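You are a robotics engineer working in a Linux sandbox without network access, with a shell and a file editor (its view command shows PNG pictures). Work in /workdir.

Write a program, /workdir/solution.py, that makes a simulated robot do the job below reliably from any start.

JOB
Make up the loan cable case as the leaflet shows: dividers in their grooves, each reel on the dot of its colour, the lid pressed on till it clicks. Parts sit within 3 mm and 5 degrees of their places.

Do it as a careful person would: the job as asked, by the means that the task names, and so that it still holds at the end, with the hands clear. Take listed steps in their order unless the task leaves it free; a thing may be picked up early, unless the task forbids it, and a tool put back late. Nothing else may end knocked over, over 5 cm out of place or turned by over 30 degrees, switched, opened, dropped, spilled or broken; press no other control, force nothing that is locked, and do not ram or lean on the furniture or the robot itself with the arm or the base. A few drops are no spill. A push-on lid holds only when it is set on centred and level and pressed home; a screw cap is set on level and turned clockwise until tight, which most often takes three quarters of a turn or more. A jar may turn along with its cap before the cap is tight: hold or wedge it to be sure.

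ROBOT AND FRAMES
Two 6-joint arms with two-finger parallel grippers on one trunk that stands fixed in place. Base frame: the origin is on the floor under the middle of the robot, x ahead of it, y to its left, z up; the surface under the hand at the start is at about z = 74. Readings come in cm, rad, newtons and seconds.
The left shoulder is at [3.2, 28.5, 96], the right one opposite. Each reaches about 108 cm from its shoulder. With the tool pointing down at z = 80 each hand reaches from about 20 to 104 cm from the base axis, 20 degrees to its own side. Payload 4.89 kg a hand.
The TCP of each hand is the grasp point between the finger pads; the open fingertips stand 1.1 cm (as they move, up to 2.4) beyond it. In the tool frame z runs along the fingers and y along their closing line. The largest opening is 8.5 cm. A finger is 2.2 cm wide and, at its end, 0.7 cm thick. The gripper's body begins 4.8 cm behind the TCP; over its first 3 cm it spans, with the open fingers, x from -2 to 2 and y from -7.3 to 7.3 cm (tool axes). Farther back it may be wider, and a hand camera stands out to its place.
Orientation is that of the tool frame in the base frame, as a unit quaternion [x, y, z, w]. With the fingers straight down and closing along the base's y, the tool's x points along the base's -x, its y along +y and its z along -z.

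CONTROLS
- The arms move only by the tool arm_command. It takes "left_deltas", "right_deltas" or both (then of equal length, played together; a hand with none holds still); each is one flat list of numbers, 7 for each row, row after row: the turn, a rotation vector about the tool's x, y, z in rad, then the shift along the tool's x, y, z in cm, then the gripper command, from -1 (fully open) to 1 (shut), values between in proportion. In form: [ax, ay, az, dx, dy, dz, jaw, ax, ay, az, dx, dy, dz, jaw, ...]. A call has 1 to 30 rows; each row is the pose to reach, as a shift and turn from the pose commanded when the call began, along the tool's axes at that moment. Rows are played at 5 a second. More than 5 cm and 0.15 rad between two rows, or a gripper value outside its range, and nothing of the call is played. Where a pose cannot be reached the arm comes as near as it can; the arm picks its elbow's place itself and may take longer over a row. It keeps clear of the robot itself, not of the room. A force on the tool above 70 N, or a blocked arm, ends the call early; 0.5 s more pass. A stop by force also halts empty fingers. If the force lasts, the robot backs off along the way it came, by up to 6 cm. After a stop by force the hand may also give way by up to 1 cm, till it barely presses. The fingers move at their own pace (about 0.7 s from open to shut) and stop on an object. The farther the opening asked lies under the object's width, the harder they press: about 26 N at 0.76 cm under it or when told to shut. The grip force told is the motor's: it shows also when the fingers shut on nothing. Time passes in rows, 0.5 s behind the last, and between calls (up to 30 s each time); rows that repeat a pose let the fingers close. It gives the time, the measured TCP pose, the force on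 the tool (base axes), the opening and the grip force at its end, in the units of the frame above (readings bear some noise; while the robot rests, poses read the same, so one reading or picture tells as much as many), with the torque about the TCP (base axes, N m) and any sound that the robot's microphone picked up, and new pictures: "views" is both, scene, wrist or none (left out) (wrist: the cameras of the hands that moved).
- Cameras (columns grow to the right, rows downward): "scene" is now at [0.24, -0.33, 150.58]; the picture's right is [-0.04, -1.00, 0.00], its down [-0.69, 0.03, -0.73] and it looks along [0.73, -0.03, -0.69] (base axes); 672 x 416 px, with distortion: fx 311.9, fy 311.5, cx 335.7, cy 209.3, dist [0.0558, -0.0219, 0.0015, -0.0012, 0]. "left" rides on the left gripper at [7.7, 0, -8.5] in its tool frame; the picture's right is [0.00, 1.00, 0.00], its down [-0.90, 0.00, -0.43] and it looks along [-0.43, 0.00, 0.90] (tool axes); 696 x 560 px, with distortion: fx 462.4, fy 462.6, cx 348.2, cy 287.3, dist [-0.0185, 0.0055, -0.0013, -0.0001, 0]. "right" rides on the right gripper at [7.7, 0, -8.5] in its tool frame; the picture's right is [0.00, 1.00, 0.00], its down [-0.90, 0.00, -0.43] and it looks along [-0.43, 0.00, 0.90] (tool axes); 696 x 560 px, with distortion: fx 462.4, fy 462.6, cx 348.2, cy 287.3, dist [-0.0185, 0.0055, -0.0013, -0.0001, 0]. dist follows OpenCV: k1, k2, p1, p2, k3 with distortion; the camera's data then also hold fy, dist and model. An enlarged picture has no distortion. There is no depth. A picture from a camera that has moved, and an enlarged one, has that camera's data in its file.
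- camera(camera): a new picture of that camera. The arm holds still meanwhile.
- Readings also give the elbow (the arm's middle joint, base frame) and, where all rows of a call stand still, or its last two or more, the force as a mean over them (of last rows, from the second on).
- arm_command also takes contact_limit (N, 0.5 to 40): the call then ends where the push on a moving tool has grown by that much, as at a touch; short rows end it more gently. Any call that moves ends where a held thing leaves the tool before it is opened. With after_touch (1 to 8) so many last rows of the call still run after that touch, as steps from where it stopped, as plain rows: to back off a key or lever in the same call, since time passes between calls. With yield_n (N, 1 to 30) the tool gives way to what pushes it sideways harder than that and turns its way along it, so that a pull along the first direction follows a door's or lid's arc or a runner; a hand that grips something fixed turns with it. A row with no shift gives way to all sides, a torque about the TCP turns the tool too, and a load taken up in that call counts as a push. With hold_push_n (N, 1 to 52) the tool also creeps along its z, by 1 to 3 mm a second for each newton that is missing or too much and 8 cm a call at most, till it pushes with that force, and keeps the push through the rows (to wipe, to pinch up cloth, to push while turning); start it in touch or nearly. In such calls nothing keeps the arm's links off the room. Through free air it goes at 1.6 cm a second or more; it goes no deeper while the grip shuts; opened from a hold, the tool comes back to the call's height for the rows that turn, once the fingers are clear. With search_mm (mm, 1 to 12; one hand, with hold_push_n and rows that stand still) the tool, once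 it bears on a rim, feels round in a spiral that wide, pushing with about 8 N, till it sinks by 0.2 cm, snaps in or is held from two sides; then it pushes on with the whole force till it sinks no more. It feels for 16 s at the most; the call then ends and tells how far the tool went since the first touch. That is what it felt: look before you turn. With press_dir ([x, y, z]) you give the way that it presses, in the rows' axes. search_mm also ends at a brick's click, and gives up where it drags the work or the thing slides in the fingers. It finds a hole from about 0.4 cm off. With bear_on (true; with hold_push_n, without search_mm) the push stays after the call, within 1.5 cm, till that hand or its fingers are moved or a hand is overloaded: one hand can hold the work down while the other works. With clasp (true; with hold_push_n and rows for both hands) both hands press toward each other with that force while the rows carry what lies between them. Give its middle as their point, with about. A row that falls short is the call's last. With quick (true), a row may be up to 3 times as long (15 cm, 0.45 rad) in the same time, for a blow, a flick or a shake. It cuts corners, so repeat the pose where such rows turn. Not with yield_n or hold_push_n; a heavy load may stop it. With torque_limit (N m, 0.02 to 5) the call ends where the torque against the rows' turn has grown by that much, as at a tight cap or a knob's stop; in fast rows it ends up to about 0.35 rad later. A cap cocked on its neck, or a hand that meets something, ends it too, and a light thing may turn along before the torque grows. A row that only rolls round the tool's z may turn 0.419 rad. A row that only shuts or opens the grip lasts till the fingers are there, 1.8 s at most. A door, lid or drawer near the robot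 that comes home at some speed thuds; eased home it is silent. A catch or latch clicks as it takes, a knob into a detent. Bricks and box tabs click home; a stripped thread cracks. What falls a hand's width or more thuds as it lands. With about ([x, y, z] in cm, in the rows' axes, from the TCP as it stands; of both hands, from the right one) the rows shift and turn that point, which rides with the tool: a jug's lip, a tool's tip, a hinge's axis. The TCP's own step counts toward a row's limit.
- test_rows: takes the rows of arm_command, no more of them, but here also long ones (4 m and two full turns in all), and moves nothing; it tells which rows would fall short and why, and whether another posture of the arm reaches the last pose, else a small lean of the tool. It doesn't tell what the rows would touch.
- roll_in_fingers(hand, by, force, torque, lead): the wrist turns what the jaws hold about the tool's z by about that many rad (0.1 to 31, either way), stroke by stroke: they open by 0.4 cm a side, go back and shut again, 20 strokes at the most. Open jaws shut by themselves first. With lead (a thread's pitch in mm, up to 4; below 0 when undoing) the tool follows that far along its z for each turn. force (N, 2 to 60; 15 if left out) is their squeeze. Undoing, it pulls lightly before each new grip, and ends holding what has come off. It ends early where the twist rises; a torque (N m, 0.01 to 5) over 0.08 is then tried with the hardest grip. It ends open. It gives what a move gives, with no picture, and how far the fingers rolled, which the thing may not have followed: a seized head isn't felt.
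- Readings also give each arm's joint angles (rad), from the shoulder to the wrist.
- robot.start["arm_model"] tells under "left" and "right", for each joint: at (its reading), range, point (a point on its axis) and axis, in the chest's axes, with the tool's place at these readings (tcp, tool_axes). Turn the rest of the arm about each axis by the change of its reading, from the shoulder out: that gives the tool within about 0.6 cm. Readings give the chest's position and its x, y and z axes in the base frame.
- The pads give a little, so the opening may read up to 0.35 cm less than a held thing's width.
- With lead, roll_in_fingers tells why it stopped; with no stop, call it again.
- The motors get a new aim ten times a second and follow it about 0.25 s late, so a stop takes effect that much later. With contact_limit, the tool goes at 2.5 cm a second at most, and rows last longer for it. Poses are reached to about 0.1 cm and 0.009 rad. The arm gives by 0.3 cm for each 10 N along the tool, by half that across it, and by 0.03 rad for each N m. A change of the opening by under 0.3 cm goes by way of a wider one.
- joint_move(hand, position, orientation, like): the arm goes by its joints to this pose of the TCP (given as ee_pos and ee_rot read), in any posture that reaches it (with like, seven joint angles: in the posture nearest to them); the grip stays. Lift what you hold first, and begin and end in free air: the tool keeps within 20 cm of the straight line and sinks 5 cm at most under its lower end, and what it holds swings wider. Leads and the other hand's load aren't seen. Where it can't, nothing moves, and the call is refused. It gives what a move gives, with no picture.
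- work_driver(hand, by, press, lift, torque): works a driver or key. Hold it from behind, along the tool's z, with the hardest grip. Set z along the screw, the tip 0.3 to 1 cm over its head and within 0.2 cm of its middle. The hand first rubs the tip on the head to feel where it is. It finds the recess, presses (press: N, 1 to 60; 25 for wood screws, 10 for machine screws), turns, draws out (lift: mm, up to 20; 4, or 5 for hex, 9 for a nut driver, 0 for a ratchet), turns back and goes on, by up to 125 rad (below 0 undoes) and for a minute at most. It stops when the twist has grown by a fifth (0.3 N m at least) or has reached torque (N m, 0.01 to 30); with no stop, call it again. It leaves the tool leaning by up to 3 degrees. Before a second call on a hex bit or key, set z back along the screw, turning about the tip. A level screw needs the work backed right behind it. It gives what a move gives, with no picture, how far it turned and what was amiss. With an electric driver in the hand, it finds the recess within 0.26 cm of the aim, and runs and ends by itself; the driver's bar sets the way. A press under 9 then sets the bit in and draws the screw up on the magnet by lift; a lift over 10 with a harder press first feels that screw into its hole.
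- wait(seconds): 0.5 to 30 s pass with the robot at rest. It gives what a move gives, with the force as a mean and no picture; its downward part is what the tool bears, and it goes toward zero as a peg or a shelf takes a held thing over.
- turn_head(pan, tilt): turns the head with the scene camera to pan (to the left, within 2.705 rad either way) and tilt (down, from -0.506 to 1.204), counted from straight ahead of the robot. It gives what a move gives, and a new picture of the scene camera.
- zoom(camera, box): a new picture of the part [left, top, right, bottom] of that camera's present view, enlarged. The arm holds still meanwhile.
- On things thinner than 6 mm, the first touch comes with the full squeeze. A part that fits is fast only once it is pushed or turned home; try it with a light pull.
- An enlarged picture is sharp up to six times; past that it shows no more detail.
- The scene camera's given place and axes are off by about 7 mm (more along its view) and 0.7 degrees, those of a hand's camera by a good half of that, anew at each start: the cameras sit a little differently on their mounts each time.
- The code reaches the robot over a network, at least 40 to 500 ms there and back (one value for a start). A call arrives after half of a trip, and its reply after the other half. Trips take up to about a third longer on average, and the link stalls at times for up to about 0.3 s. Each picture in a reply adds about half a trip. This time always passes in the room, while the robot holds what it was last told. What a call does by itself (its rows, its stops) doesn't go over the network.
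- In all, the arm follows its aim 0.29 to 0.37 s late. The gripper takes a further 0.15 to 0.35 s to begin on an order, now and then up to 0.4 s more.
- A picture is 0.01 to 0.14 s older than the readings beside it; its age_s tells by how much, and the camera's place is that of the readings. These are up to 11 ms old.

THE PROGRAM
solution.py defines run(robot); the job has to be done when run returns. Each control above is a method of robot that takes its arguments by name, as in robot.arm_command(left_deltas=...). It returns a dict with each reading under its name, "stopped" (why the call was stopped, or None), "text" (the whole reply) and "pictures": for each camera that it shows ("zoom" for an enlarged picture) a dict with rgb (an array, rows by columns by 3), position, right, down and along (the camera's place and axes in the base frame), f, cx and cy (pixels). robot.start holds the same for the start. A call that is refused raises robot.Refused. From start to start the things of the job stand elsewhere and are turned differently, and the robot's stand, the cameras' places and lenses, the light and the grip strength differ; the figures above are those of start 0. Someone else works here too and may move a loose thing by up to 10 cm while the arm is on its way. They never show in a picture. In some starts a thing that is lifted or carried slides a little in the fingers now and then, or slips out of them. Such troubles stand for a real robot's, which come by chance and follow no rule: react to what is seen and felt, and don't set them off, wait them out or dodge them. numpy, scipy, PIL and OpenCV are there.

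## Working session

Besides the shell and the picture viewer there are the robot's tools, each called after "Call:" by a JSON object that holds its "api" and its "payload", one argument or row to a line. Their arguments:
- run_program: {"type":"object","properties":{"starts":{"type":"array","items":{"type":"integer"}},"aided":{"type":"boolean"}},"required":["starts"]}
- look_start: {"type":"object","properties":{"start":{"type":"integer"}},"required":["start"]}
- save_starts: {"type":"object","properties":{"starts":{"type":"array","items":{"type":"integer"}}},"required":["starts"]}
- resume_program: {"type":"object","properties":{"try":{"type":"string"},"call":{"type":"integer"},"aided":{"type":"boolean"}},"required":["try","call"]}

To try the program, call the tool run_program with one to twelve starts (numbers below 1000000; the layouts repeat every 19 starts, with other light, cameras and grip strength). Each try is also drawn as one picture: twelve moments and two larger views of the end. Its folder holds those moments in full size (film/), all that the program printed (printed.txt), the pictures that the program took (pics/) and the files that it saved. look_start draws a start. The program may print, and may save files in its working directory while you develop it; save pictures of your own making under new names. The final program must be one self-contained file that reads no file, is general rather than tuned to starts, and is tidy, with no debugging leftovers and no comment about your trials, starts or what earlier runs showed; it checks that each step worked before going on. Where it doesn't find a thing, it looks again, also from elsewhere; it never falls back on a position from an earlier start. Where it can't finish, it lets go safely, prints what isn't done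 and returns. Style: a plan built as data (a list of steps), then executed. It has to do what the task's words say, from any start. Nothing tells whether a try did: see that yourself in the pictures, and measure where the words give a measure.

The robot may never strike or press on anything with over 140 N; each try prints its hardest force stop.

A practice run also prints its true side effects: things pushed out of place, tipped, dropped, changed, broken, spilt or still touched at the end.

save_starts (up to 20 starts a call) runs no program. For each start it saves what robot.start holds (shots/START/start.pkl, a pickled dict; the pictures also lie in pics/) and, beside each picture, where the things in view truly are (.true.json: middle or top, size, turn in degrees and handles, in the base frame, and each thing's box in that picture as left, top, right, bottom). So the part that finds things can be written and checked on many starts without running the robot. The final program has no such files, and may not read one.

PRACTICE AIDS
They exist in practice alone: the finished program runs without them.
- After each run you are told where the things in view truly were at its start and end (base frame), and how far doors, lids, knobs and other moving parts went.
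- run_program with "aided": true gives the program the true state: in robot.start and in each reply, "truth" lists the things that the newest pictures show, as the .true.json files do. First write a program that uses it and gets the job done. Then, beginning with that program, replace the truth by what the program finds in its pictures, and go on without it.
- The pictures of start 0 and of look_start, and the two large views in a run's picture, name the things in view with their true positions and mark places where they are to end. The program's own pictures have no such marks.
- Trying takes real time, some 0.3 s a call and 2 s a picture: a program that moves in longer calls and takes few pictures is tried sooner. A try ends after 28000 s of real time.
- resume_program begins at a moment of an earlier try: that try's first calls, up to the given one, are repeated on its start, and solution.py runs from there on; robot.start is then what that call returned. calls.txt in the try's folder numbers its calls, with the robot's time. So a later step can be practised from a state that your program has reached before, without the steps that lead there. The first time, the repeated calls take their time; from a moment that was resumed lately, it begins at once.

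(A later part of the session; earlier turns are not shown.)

```bash
cd /workdir/dev; ls -la; cat build.sh; wc -l a_core.py b_arm.py c_job.py z_dev.py; cat a_core.py
```

```text
total 224
drwxr-xr-x 2 agent agent  4096 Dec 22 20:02 .
drwxr-xr-x 7 agent agent  4096 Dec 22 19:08 ..
-rw-r--r-- 1 agent agent 33695 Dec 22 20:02 a_core.py
-rw-r--r-- 1 agent agent 10941 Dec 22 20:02 b_arm.py
-rw-r--r-- 1 agent agent  2937 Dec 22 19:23 base.py
-rwxr-xr-x 1 agent agent   328 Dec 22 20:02 build.sh
-rw-r--r-- 1 agent agent 25297 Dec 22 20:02 c_job.py
-rw-r--r-- 1 agent agent   701 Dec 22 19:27 col.py
-rw-r--r-- 1 agent agent  1941 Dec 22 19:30 col2.py
-rw-r--r-- 1 agent agent  1478 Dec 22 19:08 e2.py
-rw-r--r-- 1 agent agent  3956 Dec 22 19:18 e3.py
-rw-r--r-- 1 agent agent  5260 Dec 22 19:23 e4.py
-rw-r--r-- 1 agent agent  1187 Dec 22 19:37 e5.py
-rw-r--r-- 1 agent agent   314 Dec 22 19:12 m1.pkl
-rw-r--r-- 1 agent agent  2722 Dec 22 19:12 m1.py
-rw-r--r-- 1 agent agent  1399 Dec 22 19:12 m2.py
-rw-r--r-- 1 agent agent   344 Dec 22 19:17 m3.py
-rw-r--r-- 1 agent agent   893 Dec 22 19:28 m4.py
-rw-r--r-- 1 agent agent   561 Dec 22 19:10 mont.py
-rw-r--r-- 1 agent agent  2828 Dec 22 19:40 mounts.pkl
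-rw-r--r-- 1 agent agent 21024 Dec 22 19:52 old_a_core.py
-rw-r--r-- 1 agent agent   267 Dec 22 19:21 p.sh
-rw-r--r-- 1 agent agent  1654 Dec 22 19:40 t_cal.py
-rw-r--r-- 1 agent agent  3043 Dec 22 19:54 t_dim.py
-rw-r--r-- 1 agent agent  1457 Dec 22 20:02 t_g.py
-rw-r--r-- 1 agent agent   801 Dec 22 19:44 t_lid.py
-rw-r--r-- 1 agent agent   393 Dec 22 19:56 t_m.py
-rw-r--r-- 1 agent agent   622 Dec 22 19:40 t_reel.py
-rw-r--r-- 1 agent agent  2485 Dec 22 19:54 t_s.py
-rw-r--r-- 1 agent agent  1636 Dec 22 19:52 tl.py
-rw-r--r-- 1 agent agent  1765 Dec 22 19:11 vis0.py
-rw-r--r-- 1 agent agent  4148 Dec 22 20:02 z_dev.py
#!/bin/bash
# build.sh dev [extra]  |  build.sh final
cd /workdir/dev
if [ "$1" = final ]; then cat a_core.py b_arm.py c_job.py | grep -v '# DEV$' > ../solution.py
else cat a_core.py b_arm.py c_job.py z_dev.py $2 > ../solution.py; fi
python -c "import ast;ast.parse(open('/workdir/solution.py').read())" && wc -l ../solution.py
  696 a_core.py
  207 b_arm.py
  513 c_job.py
   68 z_dev.py
 1484 total
"""Make up the loan cable case: dividers into their grooves, reels onto their dots, lid pressed on.

Lengths are in cm, angles in degrees unless they are rotation vectors, poses are 4x4 matrices.
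Every thing is modelled by boxes and cylinders. It is found by trying many poses against the
colours in the hand cameras' pictures, and then measured by fitting the model's edges to them.
"""
from collections import namedtuple
from functools import cache, cached_property
from itertools import islice, product

import cv2
import numpy as np
from numpy.linalg import inv, norm
from scipy.ndimage import gaussian_filter1d
from scipy.spatial.transform import Rotation

# ---------------------------------------------------------------- poses

X, Y, Z = np.eye(3)


def pose(at=(0, 0, 0), axes=np.eye(3)):
    matrix = np.eye(4)
    matrix[:3, :3], matrix[:3, 3] = axes, at
    return matrix


def turn(axis, degrees):
    return pose(axes=Rotation.from_rotvec(np.radians(degrees) * np.asarray(axis, float)).as_matrix())


def rotvec(matrix):
    return Rotation.from_matrix(matrix[:3, :3]).as_rotvec()


def nudge(steps):
    """The pose, or poses, of a shift (first three numbers) and a rotation vector (last three)."""
    matrices = np.tile(np.eye(4), steps.shape[:-1] + (1, 1))
    matrices[..., :3, :3], matrices[..., :3, 3] = Rotation.from_rotvec(steps[..., 3:]).as_matrix(), steps[..., :3]
    return matrices


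def moved(matrix, by):
    return pose(by) @ matrix


def apply(matrix, points):
    return points @ matrix[:3, :3].T + matrix[:3, 3]


def unit(vectors):
    return vectors / np.maximum(norm(vectors, axis=-1, keepdims=True), 1e-9)


def wrap(degrees):
    return (degrees + 180) % 360 - 180


def bearing(vector):
    return np.degrees(np.arctan2(vector[1], vector[0]))


def angle(a, b):
    return np.degrees(np.arccos(np.clip(a @ b, -1, 1)))


def gap(a, b):
    """Distance and angle between two poses."""
    return norm(a[:3, 3] - b[:3, 3]), np.degrees(norm(rotvec(inv(a) @ b)))


def close(a, b, distance, degrees):
    return all(np.less_equal(gap(a, b), (distance, degrees)))


# ---------------------------------------------------------------- shapes

TABLE = 74.0
CASE_HALF, CASE_HEIGHT, WALL, FLOOR, PITCH = np.array([10.11, 6.8]), 3.6, 0.26, 0.4, 6.66
DIVIDER_HEIGHT, DIVIDER_THICKNESS, LONG, SHORT = 2.6, 0.3, 19.5, 12.9
REEL_RADIUS, REEL_BODY, REEL_HEIGHT, HUB_RADIUS = 2.88, 1.7, 2.9, 0.8
LID_HALF, LID_TOP, LID_SEAT, HANDLE_HALF, LID_HEIGHT = np.array([10.45, 7.15]), 0.95, 2.9, (3.5, 0.6), 2.6
DOTS = {"white": (1, 1), "green": (0, 1), "yellow": (-1, 1), "red": (1, -1), "orange": (0, -1), "blue": (-1, -1)}
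SAME, REVERSED = np.eye(4), turn(Z, 180)

Piece = namedtuple("Piece", "round centre half paint")
Patches = namedtuple("Patches", "points normals areas paints")


def box(x, y, z, paint):
    """A box; each extent is a (from, to) pair or a half width about zero."""
    spans = np.array([sorted(s) if np.ndim(s) else (-s, s) for s in (x, y, z)], float)
    return Piece(False, spans.mean(1), np.diff(spans)[:, 0] / 2, paint)


def disc(radius, z, paint, at=(0, 0)):
    return Piece(True, np.array([*at, np.mean(z)]), np.array([radius, radius, (z[1] - z[0]) / 2]), paint)


class Shape:
    """A rigid set of painted boxes and upright cylinders.

    `hues` are the paints by which it is found, `traced` those whose outlines are measured,
    and `twins` the turns after which it looks nearly the same.
    """

    def __init__(self, pieces, hues=(), traced=(), twins=(SAME,)):
        self.pieces, self.hues, self.traced, self.twins = pieces, hues, traced, twins
        self.round, self.centre, self.half, self.paint = map(np.array, zip(*pieces))
        self.low, self.high = (self.centre - self.half).min(0), (self.centre + self.half).max(0)
        self.middle, self.radius = (self.low + self.high) / 2, norm(self.high - self.low) / 2
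        self.corners = np.array(list(product(*zip(self.low, self.high))))

    def cast(self, origin, rays):
        """Depth and paint of the first piece along each ray."""
        start, rays = origin - self.centre, np.where(abs(rays) < 1e-9, 1e-9, rays)
        enter, leave = -np.inf, np.inf
        for k in range(3):
            middle, reach = -start[:, k] / rays[:, k, None], self.half[:, k] / abs(rays[:, k, None])
            enter, leave = np.maximum(enter, middle - reach), np.minimum(leave, middle + reach)
        if self.round.any():
            flat, start, radius = rays[:, :2], start[self.round, :2], self.half[self.round, 0]
            a = (flat ** 2).sum(1, keepdims=True)
            middle = -flat @ start.T / a
            square = middle ** 2 - ((start ** 2).sum(1) - radius ** 2) / a
            reach = np.where(square > 0, np.sqrt(abs(square)), -1)
            enter[:, self.round] = np.maximum(enter[:, self.round], middle - reach)
            leave[:, self.round] = np.minimum(leave[:, self.round], middle + reach)
        enter[(enter > leave) | (enter < 0)] = np.inf
        return enter.min(1), self.paint[enter.argmin(1)]

    def distances(self, points):
        """Distance of each point from each piece; below zero inside it."""
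        offset = points[:, None] - self.centre
        excess = abs(offset) - self.half
        excess[:, self.round, 0] = norm(offset[:, self.round, :2], axis=2) - self.half[self.round, 0]
        excess[:, self.round, 1] = -np.inf
        return norm(np.maximum(excess, 0), axis=2) + np.minimum(excess.max(2), 0)

    def wires(self, spacing, paints):
        """Points along the edges of the pieces with these paints, with their tangents and paints."""
        found = []
        for piece in (piece for piece in self.pieces if piece.paint in paints):
            levels = (1,) if piece.half[2] < 0.03 else (-1, 1)
            if piece.round:
                count = max(20, int(2 * np.pi * piece.half[0] / spacing))
                for level, a in product(levels, np.linspace(0, 2 * np.pi, count, endpoint=False)):
                    found.append((piece.centre + piece.half * (np.cos(a), np.sin(a), level),
                                  (-np.sin(a), np.cos(a), 0), piece.paint))
                continue
            for along in range(len(levels) + 1):
                count = int(np.ceil(2 * piece.half[along] / spacing))
                spots = [(-1, 1), (-1, 1), levels]
                spots[along] = (np.arange(count) + 0.5) * 2 / count - 1
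                found += [(piece.centre + piece.half * s, np.eye(3)[along], piece.paint) for s in product(*spots)]
        return tuple(map(np.array, zip(*found)))

    @cached_property
    def edges(self):
        return self.wires(0.3 if self.radius > 5 else 0.2, self.traced)

    @cached_property
    def skin(self):
        """Points that stand for the shape when it is tested against others."""
        return self.wires(0.4, self.paint)[0]

    @cached_property
    def patches(self):
        """Small patches of the surface in the shape's hues."""
        points = np.random.default_rng(0).uniform(self.low - 0.1, self.high + 0.1, (40000, 3))
        points = points[abs(self.distances(points).min(1) - 0.05) < 0.05]
        paints = self.paint[self.distances(points).argmin(1)]
        area = np.prod(self.high - self.low + 0.2) / 40000 / 0.1
        found = []
        for paint in self.hues:
            some = points[paints == paint][:max(12, 140 // len(self.hues))]
            slopes = [self.distances(some + d).min(1) - self.distances(some - d).min(1) for d in np.eye(3) * 1e-3]
            found.append((some, unit(np.transpose(slopes)),
                          np.full(len(some), area * (paints == paint).sum() / len(some)), np.full(len(some), paint)))
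        return Patches(*map(np.concatenate, zip(*found)))


def frame(half, width, z, paint):
    """Four bars round a rectangle."""
    return ([box((s * half[0], s * (half[0] - width)), half[1], z, paint) for s in (-1, 1)]
            + [box(half[0] - width, (s * half[1], s * (half[1] - width)), z, paint) for s in (-1, 1)])


def cell(colour):
    return np.array(DOTS[colour]) * (PITCH, PITCH / 2)


def case_shape():
    pieces = frame(CASE_HALF, WALL, (0, CASE_HEIGHT - 0.01), "wall")
    pieces += frame(CASE_HALF, WALL, (CASE_HEIGHT - 0.01, CASE_HEIGHT), "rim")
    pieces.append(box(*(CASE_HALF - WALL), (0, FLOOR), "grey"))
    for colour in DOTS:
        pieces += [disc(1.34, (FLOOR, FLOOR + 0.02), "outline", cell(colour)),
                   disc(1.2, (FLOOR, FLOOR + 0.03), colour, cell(colour))]
    return Shape(pieces, ("grey", *DOTS), ("rim", "outline"), (SAME, REVERSED))


def divider_shape(length, notches, notched_edge):
    """A plate along x with z up and its origin in the middle, notched from the top (1) or bottom (-1)."""
    cuts = [-length / 2, *(x + s * 0.22 for x in notches for s in (-1, 1)), length / 2]
    y, z = DIVIDER_THICKNESS / 2, DIVIDER_HEIGHT / 2
    pieces = [box(span, y, z, "olive") for span in zip(cuts[::2], cuts[1::2])]
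    pieces += [box((x - 0.22, x + 0.22), y, (0, -notched_edge * z), "olive") for x in notches]
    return Shape(pieces, ("olive",), ("olive",), (SAME, turn(X, 180)))


def reel_shape(colour):
    """A coil round a hub, with both plugs on top pointing along -x."""
    pieces = [disc(REEL_RADIUS, (0, 0.25), "dark"), disc(2.8, (0.25, 0.55), "dark"), disc(2.85, (0.55, 1.34), colour),
              disc(2.11, (1.33, 1.34), colour), disc(2.11, (0.55, 1.35), "dark"),
              disc(HUB_RADIUS, (1.35, REEL_HEIGHT), "dark"), box((1.2, 2.4), 1.6, (1.35, 1.55), "vague")]
    for y in ((0.91, 1.97), (-0.94, -1.81)):
        pieces += [box((-0.38, 1.2), y, (1.58, 1.67), colour), box((-1.2, -0.38), y, (1.58, 1.65), "metal")]
    return Shape(pieces, (colour, "dark"), (colour,), [turn(Z, spin) for spin in range(0, 360, 15)])


CASE = case_shape()
LONG_DIVIDER = divider_shape(LONG, (-PITCH / 2, PITCH / 2), 1)
SHORT_DIVIDER = divider_shape(SHORT, (0,), -1)
LID = Shape([*frame((10.49, 7.17), 0.33, (0.05, 0.75), "clear"), box(3.45, 0.65, (1.15, 2.5), "olive")],
            ("clear", "olive"), ("clear", "olive"))
STAND = Shape([box(6, 6, (0, 1.2), "wood")]
              + [box(6, (y + s * 0.25, y + s * 0.9), (1.2, 2), "wood") for y in (-4.5, 0, 4.5) for s in (-1, 1)],
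              ("wood",), ("wood",), [turn(Z, spin) for spin in range(0, 360, 90)])


def tip_length(opening):
    """How far the fingertips stand beyond the TCP."""
    return float(np.interp(opening, (0, 2, 3, 4.3, 6.4, 7.5, 8.5), (2.4, 2.38, 2.32, 2.2, 1.8, 1.5, 1.1)))


@cache
def hand_shape(opening):
    tip, inner = tip_length(opening), opening / 2
    pieces = [box(3.8, 4.4, (-16, -7), "vague"), disc(5.5, (-30, -16), "vague"),
              box((3.8, 10), 2.5, (-12, -8.8), "vague")]
    for s in (-1, 1):
        pieces += [box(1.1, (s * inner, s * (inner + 0.7)), (tip - 3.8, tip), "vague"),
                   box(1.1, (s * (inner + 0.7), s * (inner + 1.3)), (tip - 3.8, tip - 1.3), "vague"),
                   box(1.6, (s * (inner + 0.1), s * (inner + 2.4)), (tip - 6, tip - 3.8), "vague"),
                   box(2, (s * 0.6, s * (inner / 3 + 5.9)), (-9, tip - 6), "vague")]
    return Shape(pieces)


class Thing:
    """A shape and where it is believed to be. A thing with a host rides with that host."""

    def __init__(self, name, shape, at=None, upright=False):
        self.name, self.shape, self.local, self.upright, self.host = name, shape, at, upright, None

    @property
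    def pose(self):
        return self.local if self.host is None else self.host.pose @ self.local

    @pose.setter
    def pose(self, matrix):
        self.local = matrix if self.host is None else inv(self.host.pose) @ matrix

    @property
    def known(self):
        return self.local is not None and (self.host is None or self.host.known)

    @property
    def middle(self):
        return apply(self.pose, self.shape.middle)

    def ride(self, host):
        matrix, self.host = self.pose, host
        self.pose = matrix

    def at(self, matrix):
        """The same thing, imagined at another pose."""
        return Thing(self.name, self.shape, matrix)

    def heights(self):
        return apply(self.pose, self.shape.skin)[:, 2]


def clearance(movers, obstacles, limit=1.0):
    """The least distance between two groups of things, if it is under the limit."""
    least = limit
    for a, b in product(movers, obstacles):
        if norm(a.middle - b.middle) < a.shape.radius + b.shape.radius + limit:
            for p, q in ((a, b), (b, a)):
                points = apply(inv(q.pose) @ p.pose, p.shape.skin)
                points = points[((points > q.shape.low - least) & (points < q.shape.high + least)).all(1)]
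                least = q.shape.distances(points).min(initial=least)
    return least


# ---------------------------------------------------------------- pictures

TABLE_TINT = np.array([1.105, 1.0, 0.89])
# paint: windows of hue (degrees), saturation and brightness, from the logarithms of the colour ratios
< truncated lines 346-467 >
...tangents) - pixels)
        seen = view.inside(pixels, 5)
        points, pixels, paints, normals = points[seen], pixels[seen], paints[seen], along[seen, ::-1] * (1, -1)
        depth = apply(inv(view.pose), points)[:, 2]
        own, background = [], []
        for sign in (-1, 1):
            hit, paint, index = view.cast(pixels + sign * 1.5 * normals, members + others)
            own.append((paint == paints) & (index == i) & (abs(hit - depth) < 1))
            background.append((paint != paints) & (hit > depth - 0.4) & (paint != "vague")
                              & ((paints != "clear") | (index < 0)))
        forward, backward = own[0] & background[1], own[1] & background[0]
        normals[backward] *= -1
        keep = forward | backward
        found.append((points[keep], pixels[keep], normals[keep], paints[keep]))
    return tuple(map(np.concatenate, zip(*found)))


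def find_marks(view, members, others, reach):
    """For each expected outline point, the matching edge in the picture within `reach` cm."""
    points, pixels, normals, paints = visible_edges(view, members, others)
    if not len(points):
        return Marks(points, pixels, normals, np.zeros(0))
    span = np.maximum(reach * view.focal[0] / norm(points - view.pose[:3, 3], axis=1), 2.5)
    steps = np.arange(-np.ceil(span.max()) - 3, np.ceil(span.max()) + 3.1, 0.5)
    spots = pixels[:, None] + normals[:, None] * steps[:, None]
    beside = normals[:, None, ::-1] * (1, -1)

    def profile(image, rows):
        maps = [(spots[rows] + k * beside[rows]).astype(np.float32) for k in (-1, 0, 1)]
        return sum(cv2.remap(image, m, None, cv2.INTER_LINEAR, borderMode=cv2.BORDER_REPLICATE) for m in maps) / 3

    slope = gaussian_filter1d(profile(view.rgb, slice(None)) / view.balance, 1.4, axis=1, order=1) * 2
    strength = np.zeros(slope.shape[:2])
    for paint in set(paints):
        rows = paints == paint
        if paint in CONTRAST:
            strength[rows] = np.maximum(-CONTRAST[paint] * slope[rows].mean(2), 0)
        else:
            drop = -gaussian_filter1d(profile(view.mask(paint), rows), 4, axis=1, order=1) * 10
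            strength[rows] = norm(slope[rows], axis=2) * np.clip(2 * drop - 0.4, 0, 1)
    peak = (strength >= np.roll(strength, 1, 1)) & (strength > np.roll(strength, -1, 1))
    score = np.sqrt(strength) * peak * np.maximum(1 - (steps / span[:, None]) ** 2, 0)
    rows, best = np.arange(len(points)), np.clip(score.argmax(1), 1, len(steps) - 2)
    before, top, after = (strength[rows, best + k] for k in (-1, 0, 1))
    offset = steps[best] + 0.25 * np.clip((after - before) / np.maximum(2 * top - before - after, 1e-6), -1, 1)
    weights = np.clip(top / 0.025 - 0.3, 0, 1) * (score[rows, best] > 0)
    return Marks(points, pixels + normals * offset[:, None], normals, weights)


def misfit(view, marks, change, camera):
    """How far each mark lies from its outline point, in pixels, once that has moved by `change`."""
    return ((view.pixels(apply(inv(camera) @ change, marks.points)) - marks.pixels) * marks.normals).sum(1)


def solve(residuals, weights, prior, freedom, scale):
    """Robust least squares for a small step; `prior` and `freedom` say where it is expected."""
    step = np.zeros(len(freedom))
    base = residuals(step)
    jacobian = np.column_stack([(residuals(d) - base) / 1e-4 for d in np.eye(len(step)) * 1e-4])
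    for _ in range(8):
        # Neighbouring edge points share their errors, so each counts as a fraction of a reading.
        trust = 0.25 * weights / (1 + ((base + jacobian @ step) / scale) ** 2) ** 2
        normal = jacobian.T @ (jacobian * trust[:, None]) + np.diag(freedom ** -2.0)
        step = np.linalg.solve(normal, prior / freedom ** 2 - jacobian.T @ (trust * base))
    return step


def spread(shift, degrees, upright=False):
    """Expected errors of a pose along and about its own axes. An upright thing neither rises nor leans."""
    return np.repeat([shift, np.radians(degrees)], 3) * ((1, 1, 1e-5, 1e-5, 1e-5, 1) if upright else 1)


def fit(members, views, others, freedom=None, pivot=None):
    """Move the first member, with those that ride on it, till their edges lie on the pictures' edges.

    `freedom` tells how far it may be off along and about the axes of `pivot`, by default its own.
    """
    thing, start = members[0], members[0].pose
    freedom = spread(0.6, 6, thing.upright) if freedom is None else freedom
    pivot, total = start if pivot is None else pivot, np.zeros(6)
    for reach in (0.6, 0.35, 0.2, 0.12):
        marks, back = [find_marks(view, members, others, reach) for view in views], start @ inv(thing.pose)
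        weights = np.concatenate([m.weights for m in marks])
        if weights.sum() < 8:
            return Fit(0, 0)

        def residuals(step):
            change = pivot @ nudge(total + step) @ inv(pivot) @ back
            return np.concatenate([misfit(view, m, change, view.pose) for view, m in zip(views, marks)])

        step = solve(residuals, weights, -total, freedom, 1 + 14 * reach)
        left, total = abs(residuals(step)), total + step
        thing.pose = pivot @ nudge(total) @ inv(pivot) @ start
    allowed = [0.09 * view.focal[0] / norm(m.points - view.pose[:3, 3], axis=1) for view, m in zip(views, marks)]
    agreeing = weights @ (left < np.maximum(1.5, np.concatenate(allowed)))
    return Fit(agreeing / len(weights), agreeing)


def calibrate(views, mount, case, others):
    """Find how a camera really sits on its hand, from views of the case out of several directions."""
    start, freedom = mount, np.r_[spread(0.5, 0.8), spread(3, 10, upright=True)]
    for reach in (0.9, 0.7, 0.4, 0.2, 0.12, 0.12):
        marks, now = [find_marks(view, [case], others, reach) for view in views], case.pose
        weights = np.concatenate([m.weights for m in marks])

        def residuals(step):
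            seat, change = mount @ nudge(step[:6]), now @ nudge(step[6:]) @ inv(now)
            return np.concatenate([misfit(view, m, change, view.carrier @ seat) for view, m in zip(views, marks)])

        back = inv(mount) @ start
        step = solve(residuals, weights, np.r_[back[:3, 3], rotvec(back), np.zeros(6)], freedom, 1 + 14 * reach)
        agreeing = weights * (abs(residuals(step)) < 1.5)
        mount, case.pose = mount @ nudge(step[:6]), now @ nudge(step[6:])
        for view in views:
            view.pose = view.carrier @ mount
    shares = np.split(agreeing, np.cumsum([len(m.weights) for m in marks])[:-1])
    return mount, min(share.sum() / max(len(share), 1) for share in shares)


# ---------------------------------------------------------------- finding by colour

RANDOM = np.random.default_rng(0)
COARSE = 3


def likeness(members, views, others):
    """How well the pixels that the members should cover match their paints: the share and the balance in cm²."""
    matched = covered = 0.0
    corners = np.vstack([apply(member.pose, member.shape.corners) for member in members])
    for view in views:
        outline = view.project(corners)
        low, high = np.clip([outline.min(0), outline.max(0)], 0, view.size - 1).astype(int)
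        step = int(np.sqrt(np.prod(high - low) / (500 * members[0].shape.radius))) + 1
        pixels = lattice(low, high, step).reshape(-1, 2)
        depth, paints, index = view.cast(pixels, members + others)
        for paint in {hue for member in members for hue in member.shape.hues}:
            mine = (paints == paint) & (index < len(members))
            areas = (step * depth[mine] / view.focal[0]) ** 2 * FAINT.get(paint, 1)
            matched += areas @ view.mask(paint)[pixels[mine, 1], pixels[mine, 0]]
            covered += areas.sum()
    return matched / max(covered, 1), 2 * matched - covered


def choose_twin(members, views, others):
    """Of the poses in which the first member looks nearly the same, take the one that matches best."""
    thing, start = members[0], members[0].pose

    def balance(twin):
        thing.pose = start @ twin
        return likeness(members, views, others)[1]

    thing.pose = start @ max(thing.shape.twins, key=balance)


def group_patches(members):
    """The members' patches in the frame of the first one, without those that riders cover."""
    found = []
    for member in members:
        points, normals, areas, paints = member.shape.patches
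        local, keep = inv(members[0].pose) @ member.pose, np.ones(len(points), bool)
        for other in (other for other in members if other is not member):
            keep &= other.shape.distances(apply(inv(other.pose) @ member.pose, points)).min(1) > 0.1
        keep &= (normals @ local[2, :3] > -0.5) | (not members[0].upright)
        found.append((apply(local, points[keep]), normals[keep] @ local[:3, :3].T,
                      areas[keep] * [FAINT.get(paint, 1) for paint in paints[keep]], paints[keep]))
    return Patches(*map(np.concatenate, zip(*found)))


class Evidence:
    """What a view says for and against each paint, on a coarse grid, given the things already known."""

    def __init__(self, view, paints, others):
        grid = lattice((1, 1), view.size, COARSE)
        self.view, self.grid = view, grid
        self.depth, known, _ = (a.reshape(grid.shape[:2]) for a in view.cast(grid.reshape(-1, 2), others))
        gains = [cv2.blur(2 * view.mask(paint) - 1, (COARSE, COARSE))[1::COARSE, 1::COARSE] for paint in paints]
        explained = [cv2.dilate(np.uint8(np.isin(known, PALE if paint in PALE else paint)), np.ones((3, 3)))
                     for paint in paints]
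        self.gains = np.where(explained, np.minimum(gains, 0), gains)

    def score(self, poses, patches, kinds):
        poses = inv(self.view.pose) @ poses
        turns = poses[:, :3, :3].transpose(0, 2, 1)
        points = patches.points @ turns + poses[:, None, :3, 3]
        facing = -np.einsum("ijk,ijk->ij", patches.normals @ turns, points)
        pixels, depth = self.view.pixels(points), np.maximum(points[..., 2], 3)
        u, v = np.moveaxis(np.clip(pixels / COARSE, 0, np.array(self.depth.shape[::-1]) - 1).astype(int), -1, 0)
        seen = self.view.inside(pixels) & (facing > 0) & (depth < self.depth[v, u] + 0.3)
        scale = (self.view.pose[2, 3] - TABLE) ** 2
        return (self.gains[kinds, v, u] * seen * facing / depth ** 3) @ patches.areas * scale


def first_guesses(evidence, patches, kinds, thing, count):
    """Poses that each put some patch behind some pixel of that patch's paint."""
    guesses = []
    for e in evidence:
        fringes = [(gain > 0.5) & (cv2.erode(gain, np.ones((7, 7))) < 0) for gain in e.gains]
        usable = np.any(fringes, (1, 2))[kinds] & ~np.isin(patches.paints, ("grey", "clear", "dark"))
        if not usable.any():
            continue
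        chosen = RANDOM.choice(np.flatnonzero(usable), count // len(evidence))
        pixels = np.zeros((len(chosen), 2))
        for kind in set(kinds[chosen]):
            pixels[kinds[chosen] == kind] = RANDOM.choice(e.grid[fringes[kind]], (kinds[chosen] == kind).sum())
        tumbled, raised = (RANDOM.random((2, len(chosen))) < 0.5) & (not thing.upright)
        angles = RANDOM.uniform(-180, 180, (len(chosen), 3)) * np.where(tumbled[:, None], (1, 0.08, 1), (1, 0, 0))
        poses = np.tile(SAME, (len(chosen), 1, 1))
        poses[:, :3, :3] = Rotation.from_euler("ZYX", angles, degrees=True).as_matrix()
        offsets = np.einsum("ijk,ik->ij", poses[:, :3, :3], patches.points[chosen])
        lowest = (poses[:, 2, :3] @ thing.shape.corners.T).min(1)
        heights = TABLE + offsets[:, 2] - lowest + raised * RANDOM.uniform(-0.5, 4, len(chosen))
        poses[:, :3, 3] = e.view.at_height(pixels, heights) - offsets
        guesses.append(poses)
    return np.concatenate(guesses) if guesses else np.zeros((0, 4, 4))


def candidates(members, views, others, count):
    """The few poses of the first member that best explain the pictures' colours, by climbing from many guesses."""
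    thing, patches = members[0], group_patches(members)
    paints, kinds = np.unique(patches.paints, return_inverse=True)
    evidence = [Evidence(view, paints, others) for view in views]

    def score(poses):
        height = poses[:, 2, :3] @ thing.shape.middle + poses[:, 2, 3] - TABLE
        chunks = np.array_split(poses, len(poses) // 300 + 1)
        total = np.concatenate([sum(e.score(chunk, patches, kinds) for e in evidence) for chunk in chunks])
        return np.where((height > -0.3) & (height < 8), total, -np.inf)

    poses = first_guesses(evidence, patches, kinds, thing, count)
    if not len(poses):
        return []
    scores, centre = score(poses), pose(thing.shape.middle)
    for keep, size in zip(np.geomspace(48, 6, 16).astype(int), np.geomspace(1, 0.15, 16)):
        poses = poses[np.argsort(-scores)[:keep]]
        steps = RANDOM.normal(size=(len(poses), 30, 6)) * (RANDOM.random((len(poses), 30, 6)) < 0.6)
        steps[:, 0] = 0
        extent = thing.shape.high - thing.shape.low
        levers = np.sqrt(extent @ extent - extent ** 2) / 2
        steps *= size * spread(1, np.degrees(1), thing.upright) / np.r_[1, 1, 1, levers]
        brood = poses[:, None] @ centre @ nudge(steps.reshape(-1, 6)).reshape(-1, 30, 4, 4) @ inv(centre)
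        marks = score(brood.reshape(-1, 4, 4)).reshape(-1, 30)
        poses, scores = brood[np.arange(len(brood)), marks.argmax(1)], marks.max(1)
    found = []
    for i in np.argsort(-scores):
        if scores[i] > max(0.6 * scores.max(), 0) and not any(close(poses[i], other, 0.7, 12) for other in found):
            found.append(poses[i])
    return found[:4]


def measure(members, views, others, freedom=None, pivot=None, twins=False):
    """Fit the first member to the pictures near where it is believed to be. Gives its merit, 0 if it is not there."""
    thing, start = members[0], members[0].pose
    result = fit(members, views, others, freedom, pivot)
    if twins and result.support > 0.3:
        before = thing.pose
        choose_twin(members, views, others)
        if not close(before, thing.pose, 0.1, 1):
            result = fit(members, views, others)
    share, balance = likeness(members, views, others)
    NOTE("measure", thing, result.support, result.count, share, balance)  # DEV
    if result.support > 0.6 and result.count > 40 and share > 0.7:
        return balance * result.support
    thing.pose = start
    return 0


def search(members, views, others):
    """Look for the first member anywhere in the pictures."""
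    thing, start, found = members[0], members[0].pose, []
    thing.pose = SAME
    for guess in candidates(members, views, others, 3000 if thing.upright else 6000):
        thing.pose = guess
        found.append((measure(members, views, others, twins=True), thing.pose))
    merit, best = max(found, key=lambda pair: pair[0], default=(0, None))
    thing.pose = best if merit else start
    return merit > 0
```

```bash
cd /workdir/dev; sed -n 300,470p a_core.py
```

```text
PALETTE = {
    "red": ((-20, 24), (0.4, 9), (-1.8, 9)),
    "orange": ((32, 69), (0.72, 9), (-0.75, 9)),
    "yellow": ((72, 94), (0.8, 9), (-1.2, 9)),
    "green": ((130, 170), (0.5, 9), (-1.8, 9)),
    "blue": ((205, 262), (0.33, 9), (-1.8, 9)),
    "olive": ((80, 140), (0.16, 0.8), (-1.9, 0.6)),
    "wood": ((36, 72), (0.33, 1.3), (-2.2, 0.9)),
    "white": (None, (-9, 0.11), (0.25, 9)),
    "grey": (None, (-9, 0.085), (-0.3, 9)),
    "clear": (None, (-9, 0.1), (0, 9)),
    "dark": (None, (-9, 0.35), (-9, -0.25)),
}
# paints that tell less than others, since much else looks like them
FAINT = {"grey": 0.15, "clear": 0.25, "wood": 0.5}
PALE = ("white", "grey", "clear", "rim", "wall")
# paints that are told from their surroundings by being brighter (1) or darker (-1)
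CONTRAST = {"rim": 1, "clear": 1, "white": 1, "outline": -1}


def window(values, span, softness):
    return np.clip(np.minimum(values - span[0], span[1] - values) / softness + 0.5, 0, 1)


def lattice(low, high, step):
    """Pixels on a square grid, row after row."""
    u, v = np.meshgrid(*(np.arange(a, b, step) for a, b in zip(low, high)))
    return np.stack([u, v], -1)


class View:
    """One picture with its camera, which sits at `mount` on a `carrier` pose. `hands` may hide things in it."""

    def __init__(self, picture, carrier, mount, hands, balance=None):
        self.rgb = picture["rgb"].astype(np.float32)
        self.size = np.array(self.rgb.shape[1::-1])
        self.focal = np.array([picture["f"], picture["fy"]])
        self.middle = np.array([picture["cx"], picture["cy"]])
        self.lens = picture["dist"]
        self.carrier, self.pose, self.hands, self.masks = carrier, carrier @ mount, hands, {}
        self.balance = self.table_colour() / TABLE_TINT if balance is None else balance

    def distort(self, x, y):
        k1, k2, p1, p2, k3 = self.lens
        r = np.minimum(x * x + y * y, 2)
        gain = 1 + r * (k1 + r * (k2 + r * k3)) + 2 * (p1 * y + p2 * x)
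        return np.stack([x * gain + p2 * r, y * gain + p1 * r], -1)

    def pixels(self, local):
        """Pixels of points that are given in the camera's own frame."""
        depth = np.maximum(local[..., 2], 0.5)
        return self.distort(*np.clip([local[..., 0] / depth, local[..., 1] / depth], -3, 3)) * self.focal + self.middle

    def project(self, points):
        return self.pixels(apply(inv(self.pose), points))

    def rays(self, pixels):
        """Directions through pixels, scaled to one unit of depth."""
        xy = wanted = (pixels - self.middle) / self.focal
        for _ in range(2):
            xy = xy + wanted - self.distort(*xy.T)
        return np.column_stack([xy, np.ones(len(xy))]) @ self.pose[:3, :3].T

    def at_height(self, pixels, height):
        rays = self.rays(pixels)
        return self.pose[:3, 3] + rays * ((height - self.pose[2, 3]) / np.minimum(rays[:, 2], -1e-3))[:, None]

    def inside(self, pixels, margin=1):
        return ((pixels > margin) & (pixels < self.size - 1 - margin)).all(-1)

    def cast(self, pixels, things):
        """Depth, paint and index of the first of these things, or of the hands, behind each pixel."""
        rays = self.rays(pixels)
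        depth, paint, index = np.full(len(rays), np.inf), np.full(len(rays), "", "U8"), np.full(len(rays), -1)
        directions = unit(rays)
        for i, thing in enumerate(things + self.hands):
            sight, back = thing.middle - self.pose[:3, 3], inv(thing.pose)
            near = np.flatnonzero(sight @ sight - (directions @ sight) ** 2 < thing.shape.radius ** 2)
            if len(near):
                hit, painted = thing.shape.cast(apply(back, self.pose[:3, 3]), rays[near] @ back[:3, :3].T)
                first = hit < depth[near]
                depth[near[first]], paint[near[first]], index[near[first]] = hit[first], painted[first], i
        return depth, paint, index

    def table_colour(self):
        pixels = self.project(np.array(list(product(np.arange(66, 100), np.arange(-45, 45), [TABLE]))))
        u, v = pixels[self.inside(pixels)].astype(int).T
        colours = self.rgb[v, u]
        warm = colours[:, 0] / (colours[:, 2] + 1)
        colours = colours[(colours.mean(1) > 0.6 * np.median(colours)) & (warm > np.percentile(warm, 25))]
        return np.median(colours, 0) + 3

    @cached_property
    def colour(self):
        """Hue, saturation and brightness of every pixel, relative to the table."""
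        red, green, blue = cv2.split(np.log((cv2.GaussianBlur(self.rgb, (0, 0), 0.8) + 3) / self.balance))
        hue = (np.degrees(np.arctan2(green - blue, red - green)) + 60) % 360 - 60
        return hue, np.hypot(red - green, green - blue), np.maximum(np.maximum(red, green), blue)

    def mask(self, paint):
        """How well each pixel matches a paint, from 0 to 1."""
        if paint not in self.masks:
            (hue, saturation, brightness), (hues, saturations, brightnesses) = self.colour, PALETTE[paint]
            match = window(saturation, saturations, 0.07) * window(brightness, brightnesses, 0.2)
            self.masks[paint] = (match * window(hue, hues, 8) if hues else match).astype(np.float32)
        return self.masks[paint]


# ---------------------------------------------------------------- measuring by edges

Marks = namedtuple("Marks", "points pixels normals weights")
Fit = namedtuple("Fit", "support count")


def visible_edges(view, members, others):
    """Points of the members' outlines that this view should show: place, pixel, outward normal and paint."""
    found = []
    for i, member in enumerate(members):
        points, tangents, paints = member.shape.edges
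        points, tangents = apply(member.pose, points), tangents @ member.pose[:3, :3].T
        pixels = view.project(points)
        along = unit(view.project(points + 0.01 * tangents) - pixels)
        seen = view.inside(pixels, 5)
        points, pixels, paints, normals = points[seen], pixels[seen], paints[seen], along[seen, ::-1] * (1, -1)
        depth = apply(inv(view.pose), points)[:, 2]
        own, background = [], []
        for sign in (-1, 1):
            hit, paint, index = view.cast(pixels + sign * 1.5 * normals, members + others)
            own.append((paint == paints) & (index == i) & (abs(hit - depth) < 1))
            background.append((paint != paints) & (hit > depth - 0.4) & (paint != "vague")
                              & ((paints != "clear") | (index < 0)))
        forward, backward = own[0] & background[1], own[1] & background[0]
        normals[backward] *= -1
        keep = forward | backward
        found.append((points[keep], pixels[keep], normals[keep], paints[keep]))
    return tuple(map(np.concatenate, zip(*found)))


def find_marks(view, members, others, reach):
    """For each expected outline point, the matching edge in the picture within `reach` cm."""
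    points, pixels, normals, paints = visible_edges(view, members, others)
    if not len(points):
        return Marks(points, pixels, normals, np.zeros(0))
    span = np.maximum(reach * view.focal[0] / norm(points - view.pose[:3, 3], axis=1), 2.5)
    steps = np.arange(-np.ceil(span.max()) - 3, np.ceil(span.max()) + 3.1, 0.5)
    spots = pixels[:, None] + normals[:, None] * steps[:, None]
    beside = normals[:, None, ::-1] * (1, -1)

    def profile(image, rows):
        maps = [(spots[rows] + k * beside[rows]).astype(np.float32) for k in (-1, 0, 1)]
        return sum(cv2.remap(image, m, None, cv2.INTER_LINEAR, borderMode=cv2.BORDER_REPLICATE) for m in maps) / 3

    slope = gaussian_filter1d(profile(view.rgb, slice(None)) / view.balance, 1.4, axis=1, order=1) * 2
    strength = np.zeros(slope.shape[:2])
    for paint in set(paints):
        rows = paints == paint
        if paint in CONTRAST:
            strength[rows] = np.maximum(-CONTRAST[paint] * slope[rows].mean(2), 0)
        else:
            drop = -gaussian_filter1d(profile(view.mask(paint), rows), 4, axis=1, order=1) * 10
            strength[rows] = norm(slope[rows], axis=2) * np.clip(2 * drop - 0.4, 0, 1)
    peak = (strength >= np.roll(strength, 1, 1)) & (strength > np.roll(strength, -1, 1))
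    score = np.sqrt(strength) * peak * np.maximum(1 - (steps / span[:, None]) ** 2, 0)
    rows, best = np.arange(len(points)), np.clip(score.argmax(1), 1, len(steps) - 2)
    before, top, after = (strength[rows, best + k] for k in (-1, 0, 1))
    offset = steps[best] + 0.25 * np.clip((after - before) / np.maximum(2 * top - before - after, 1e-6), -1, 1)
    weights = np.clip(top / 0.025 - 0.3, 0, 1) * (score[rows, best] > 0)
    return Marks(points, pixels + normals * offset[:, None], normals, weights)


def misfit(view, marks, change, camera):
```

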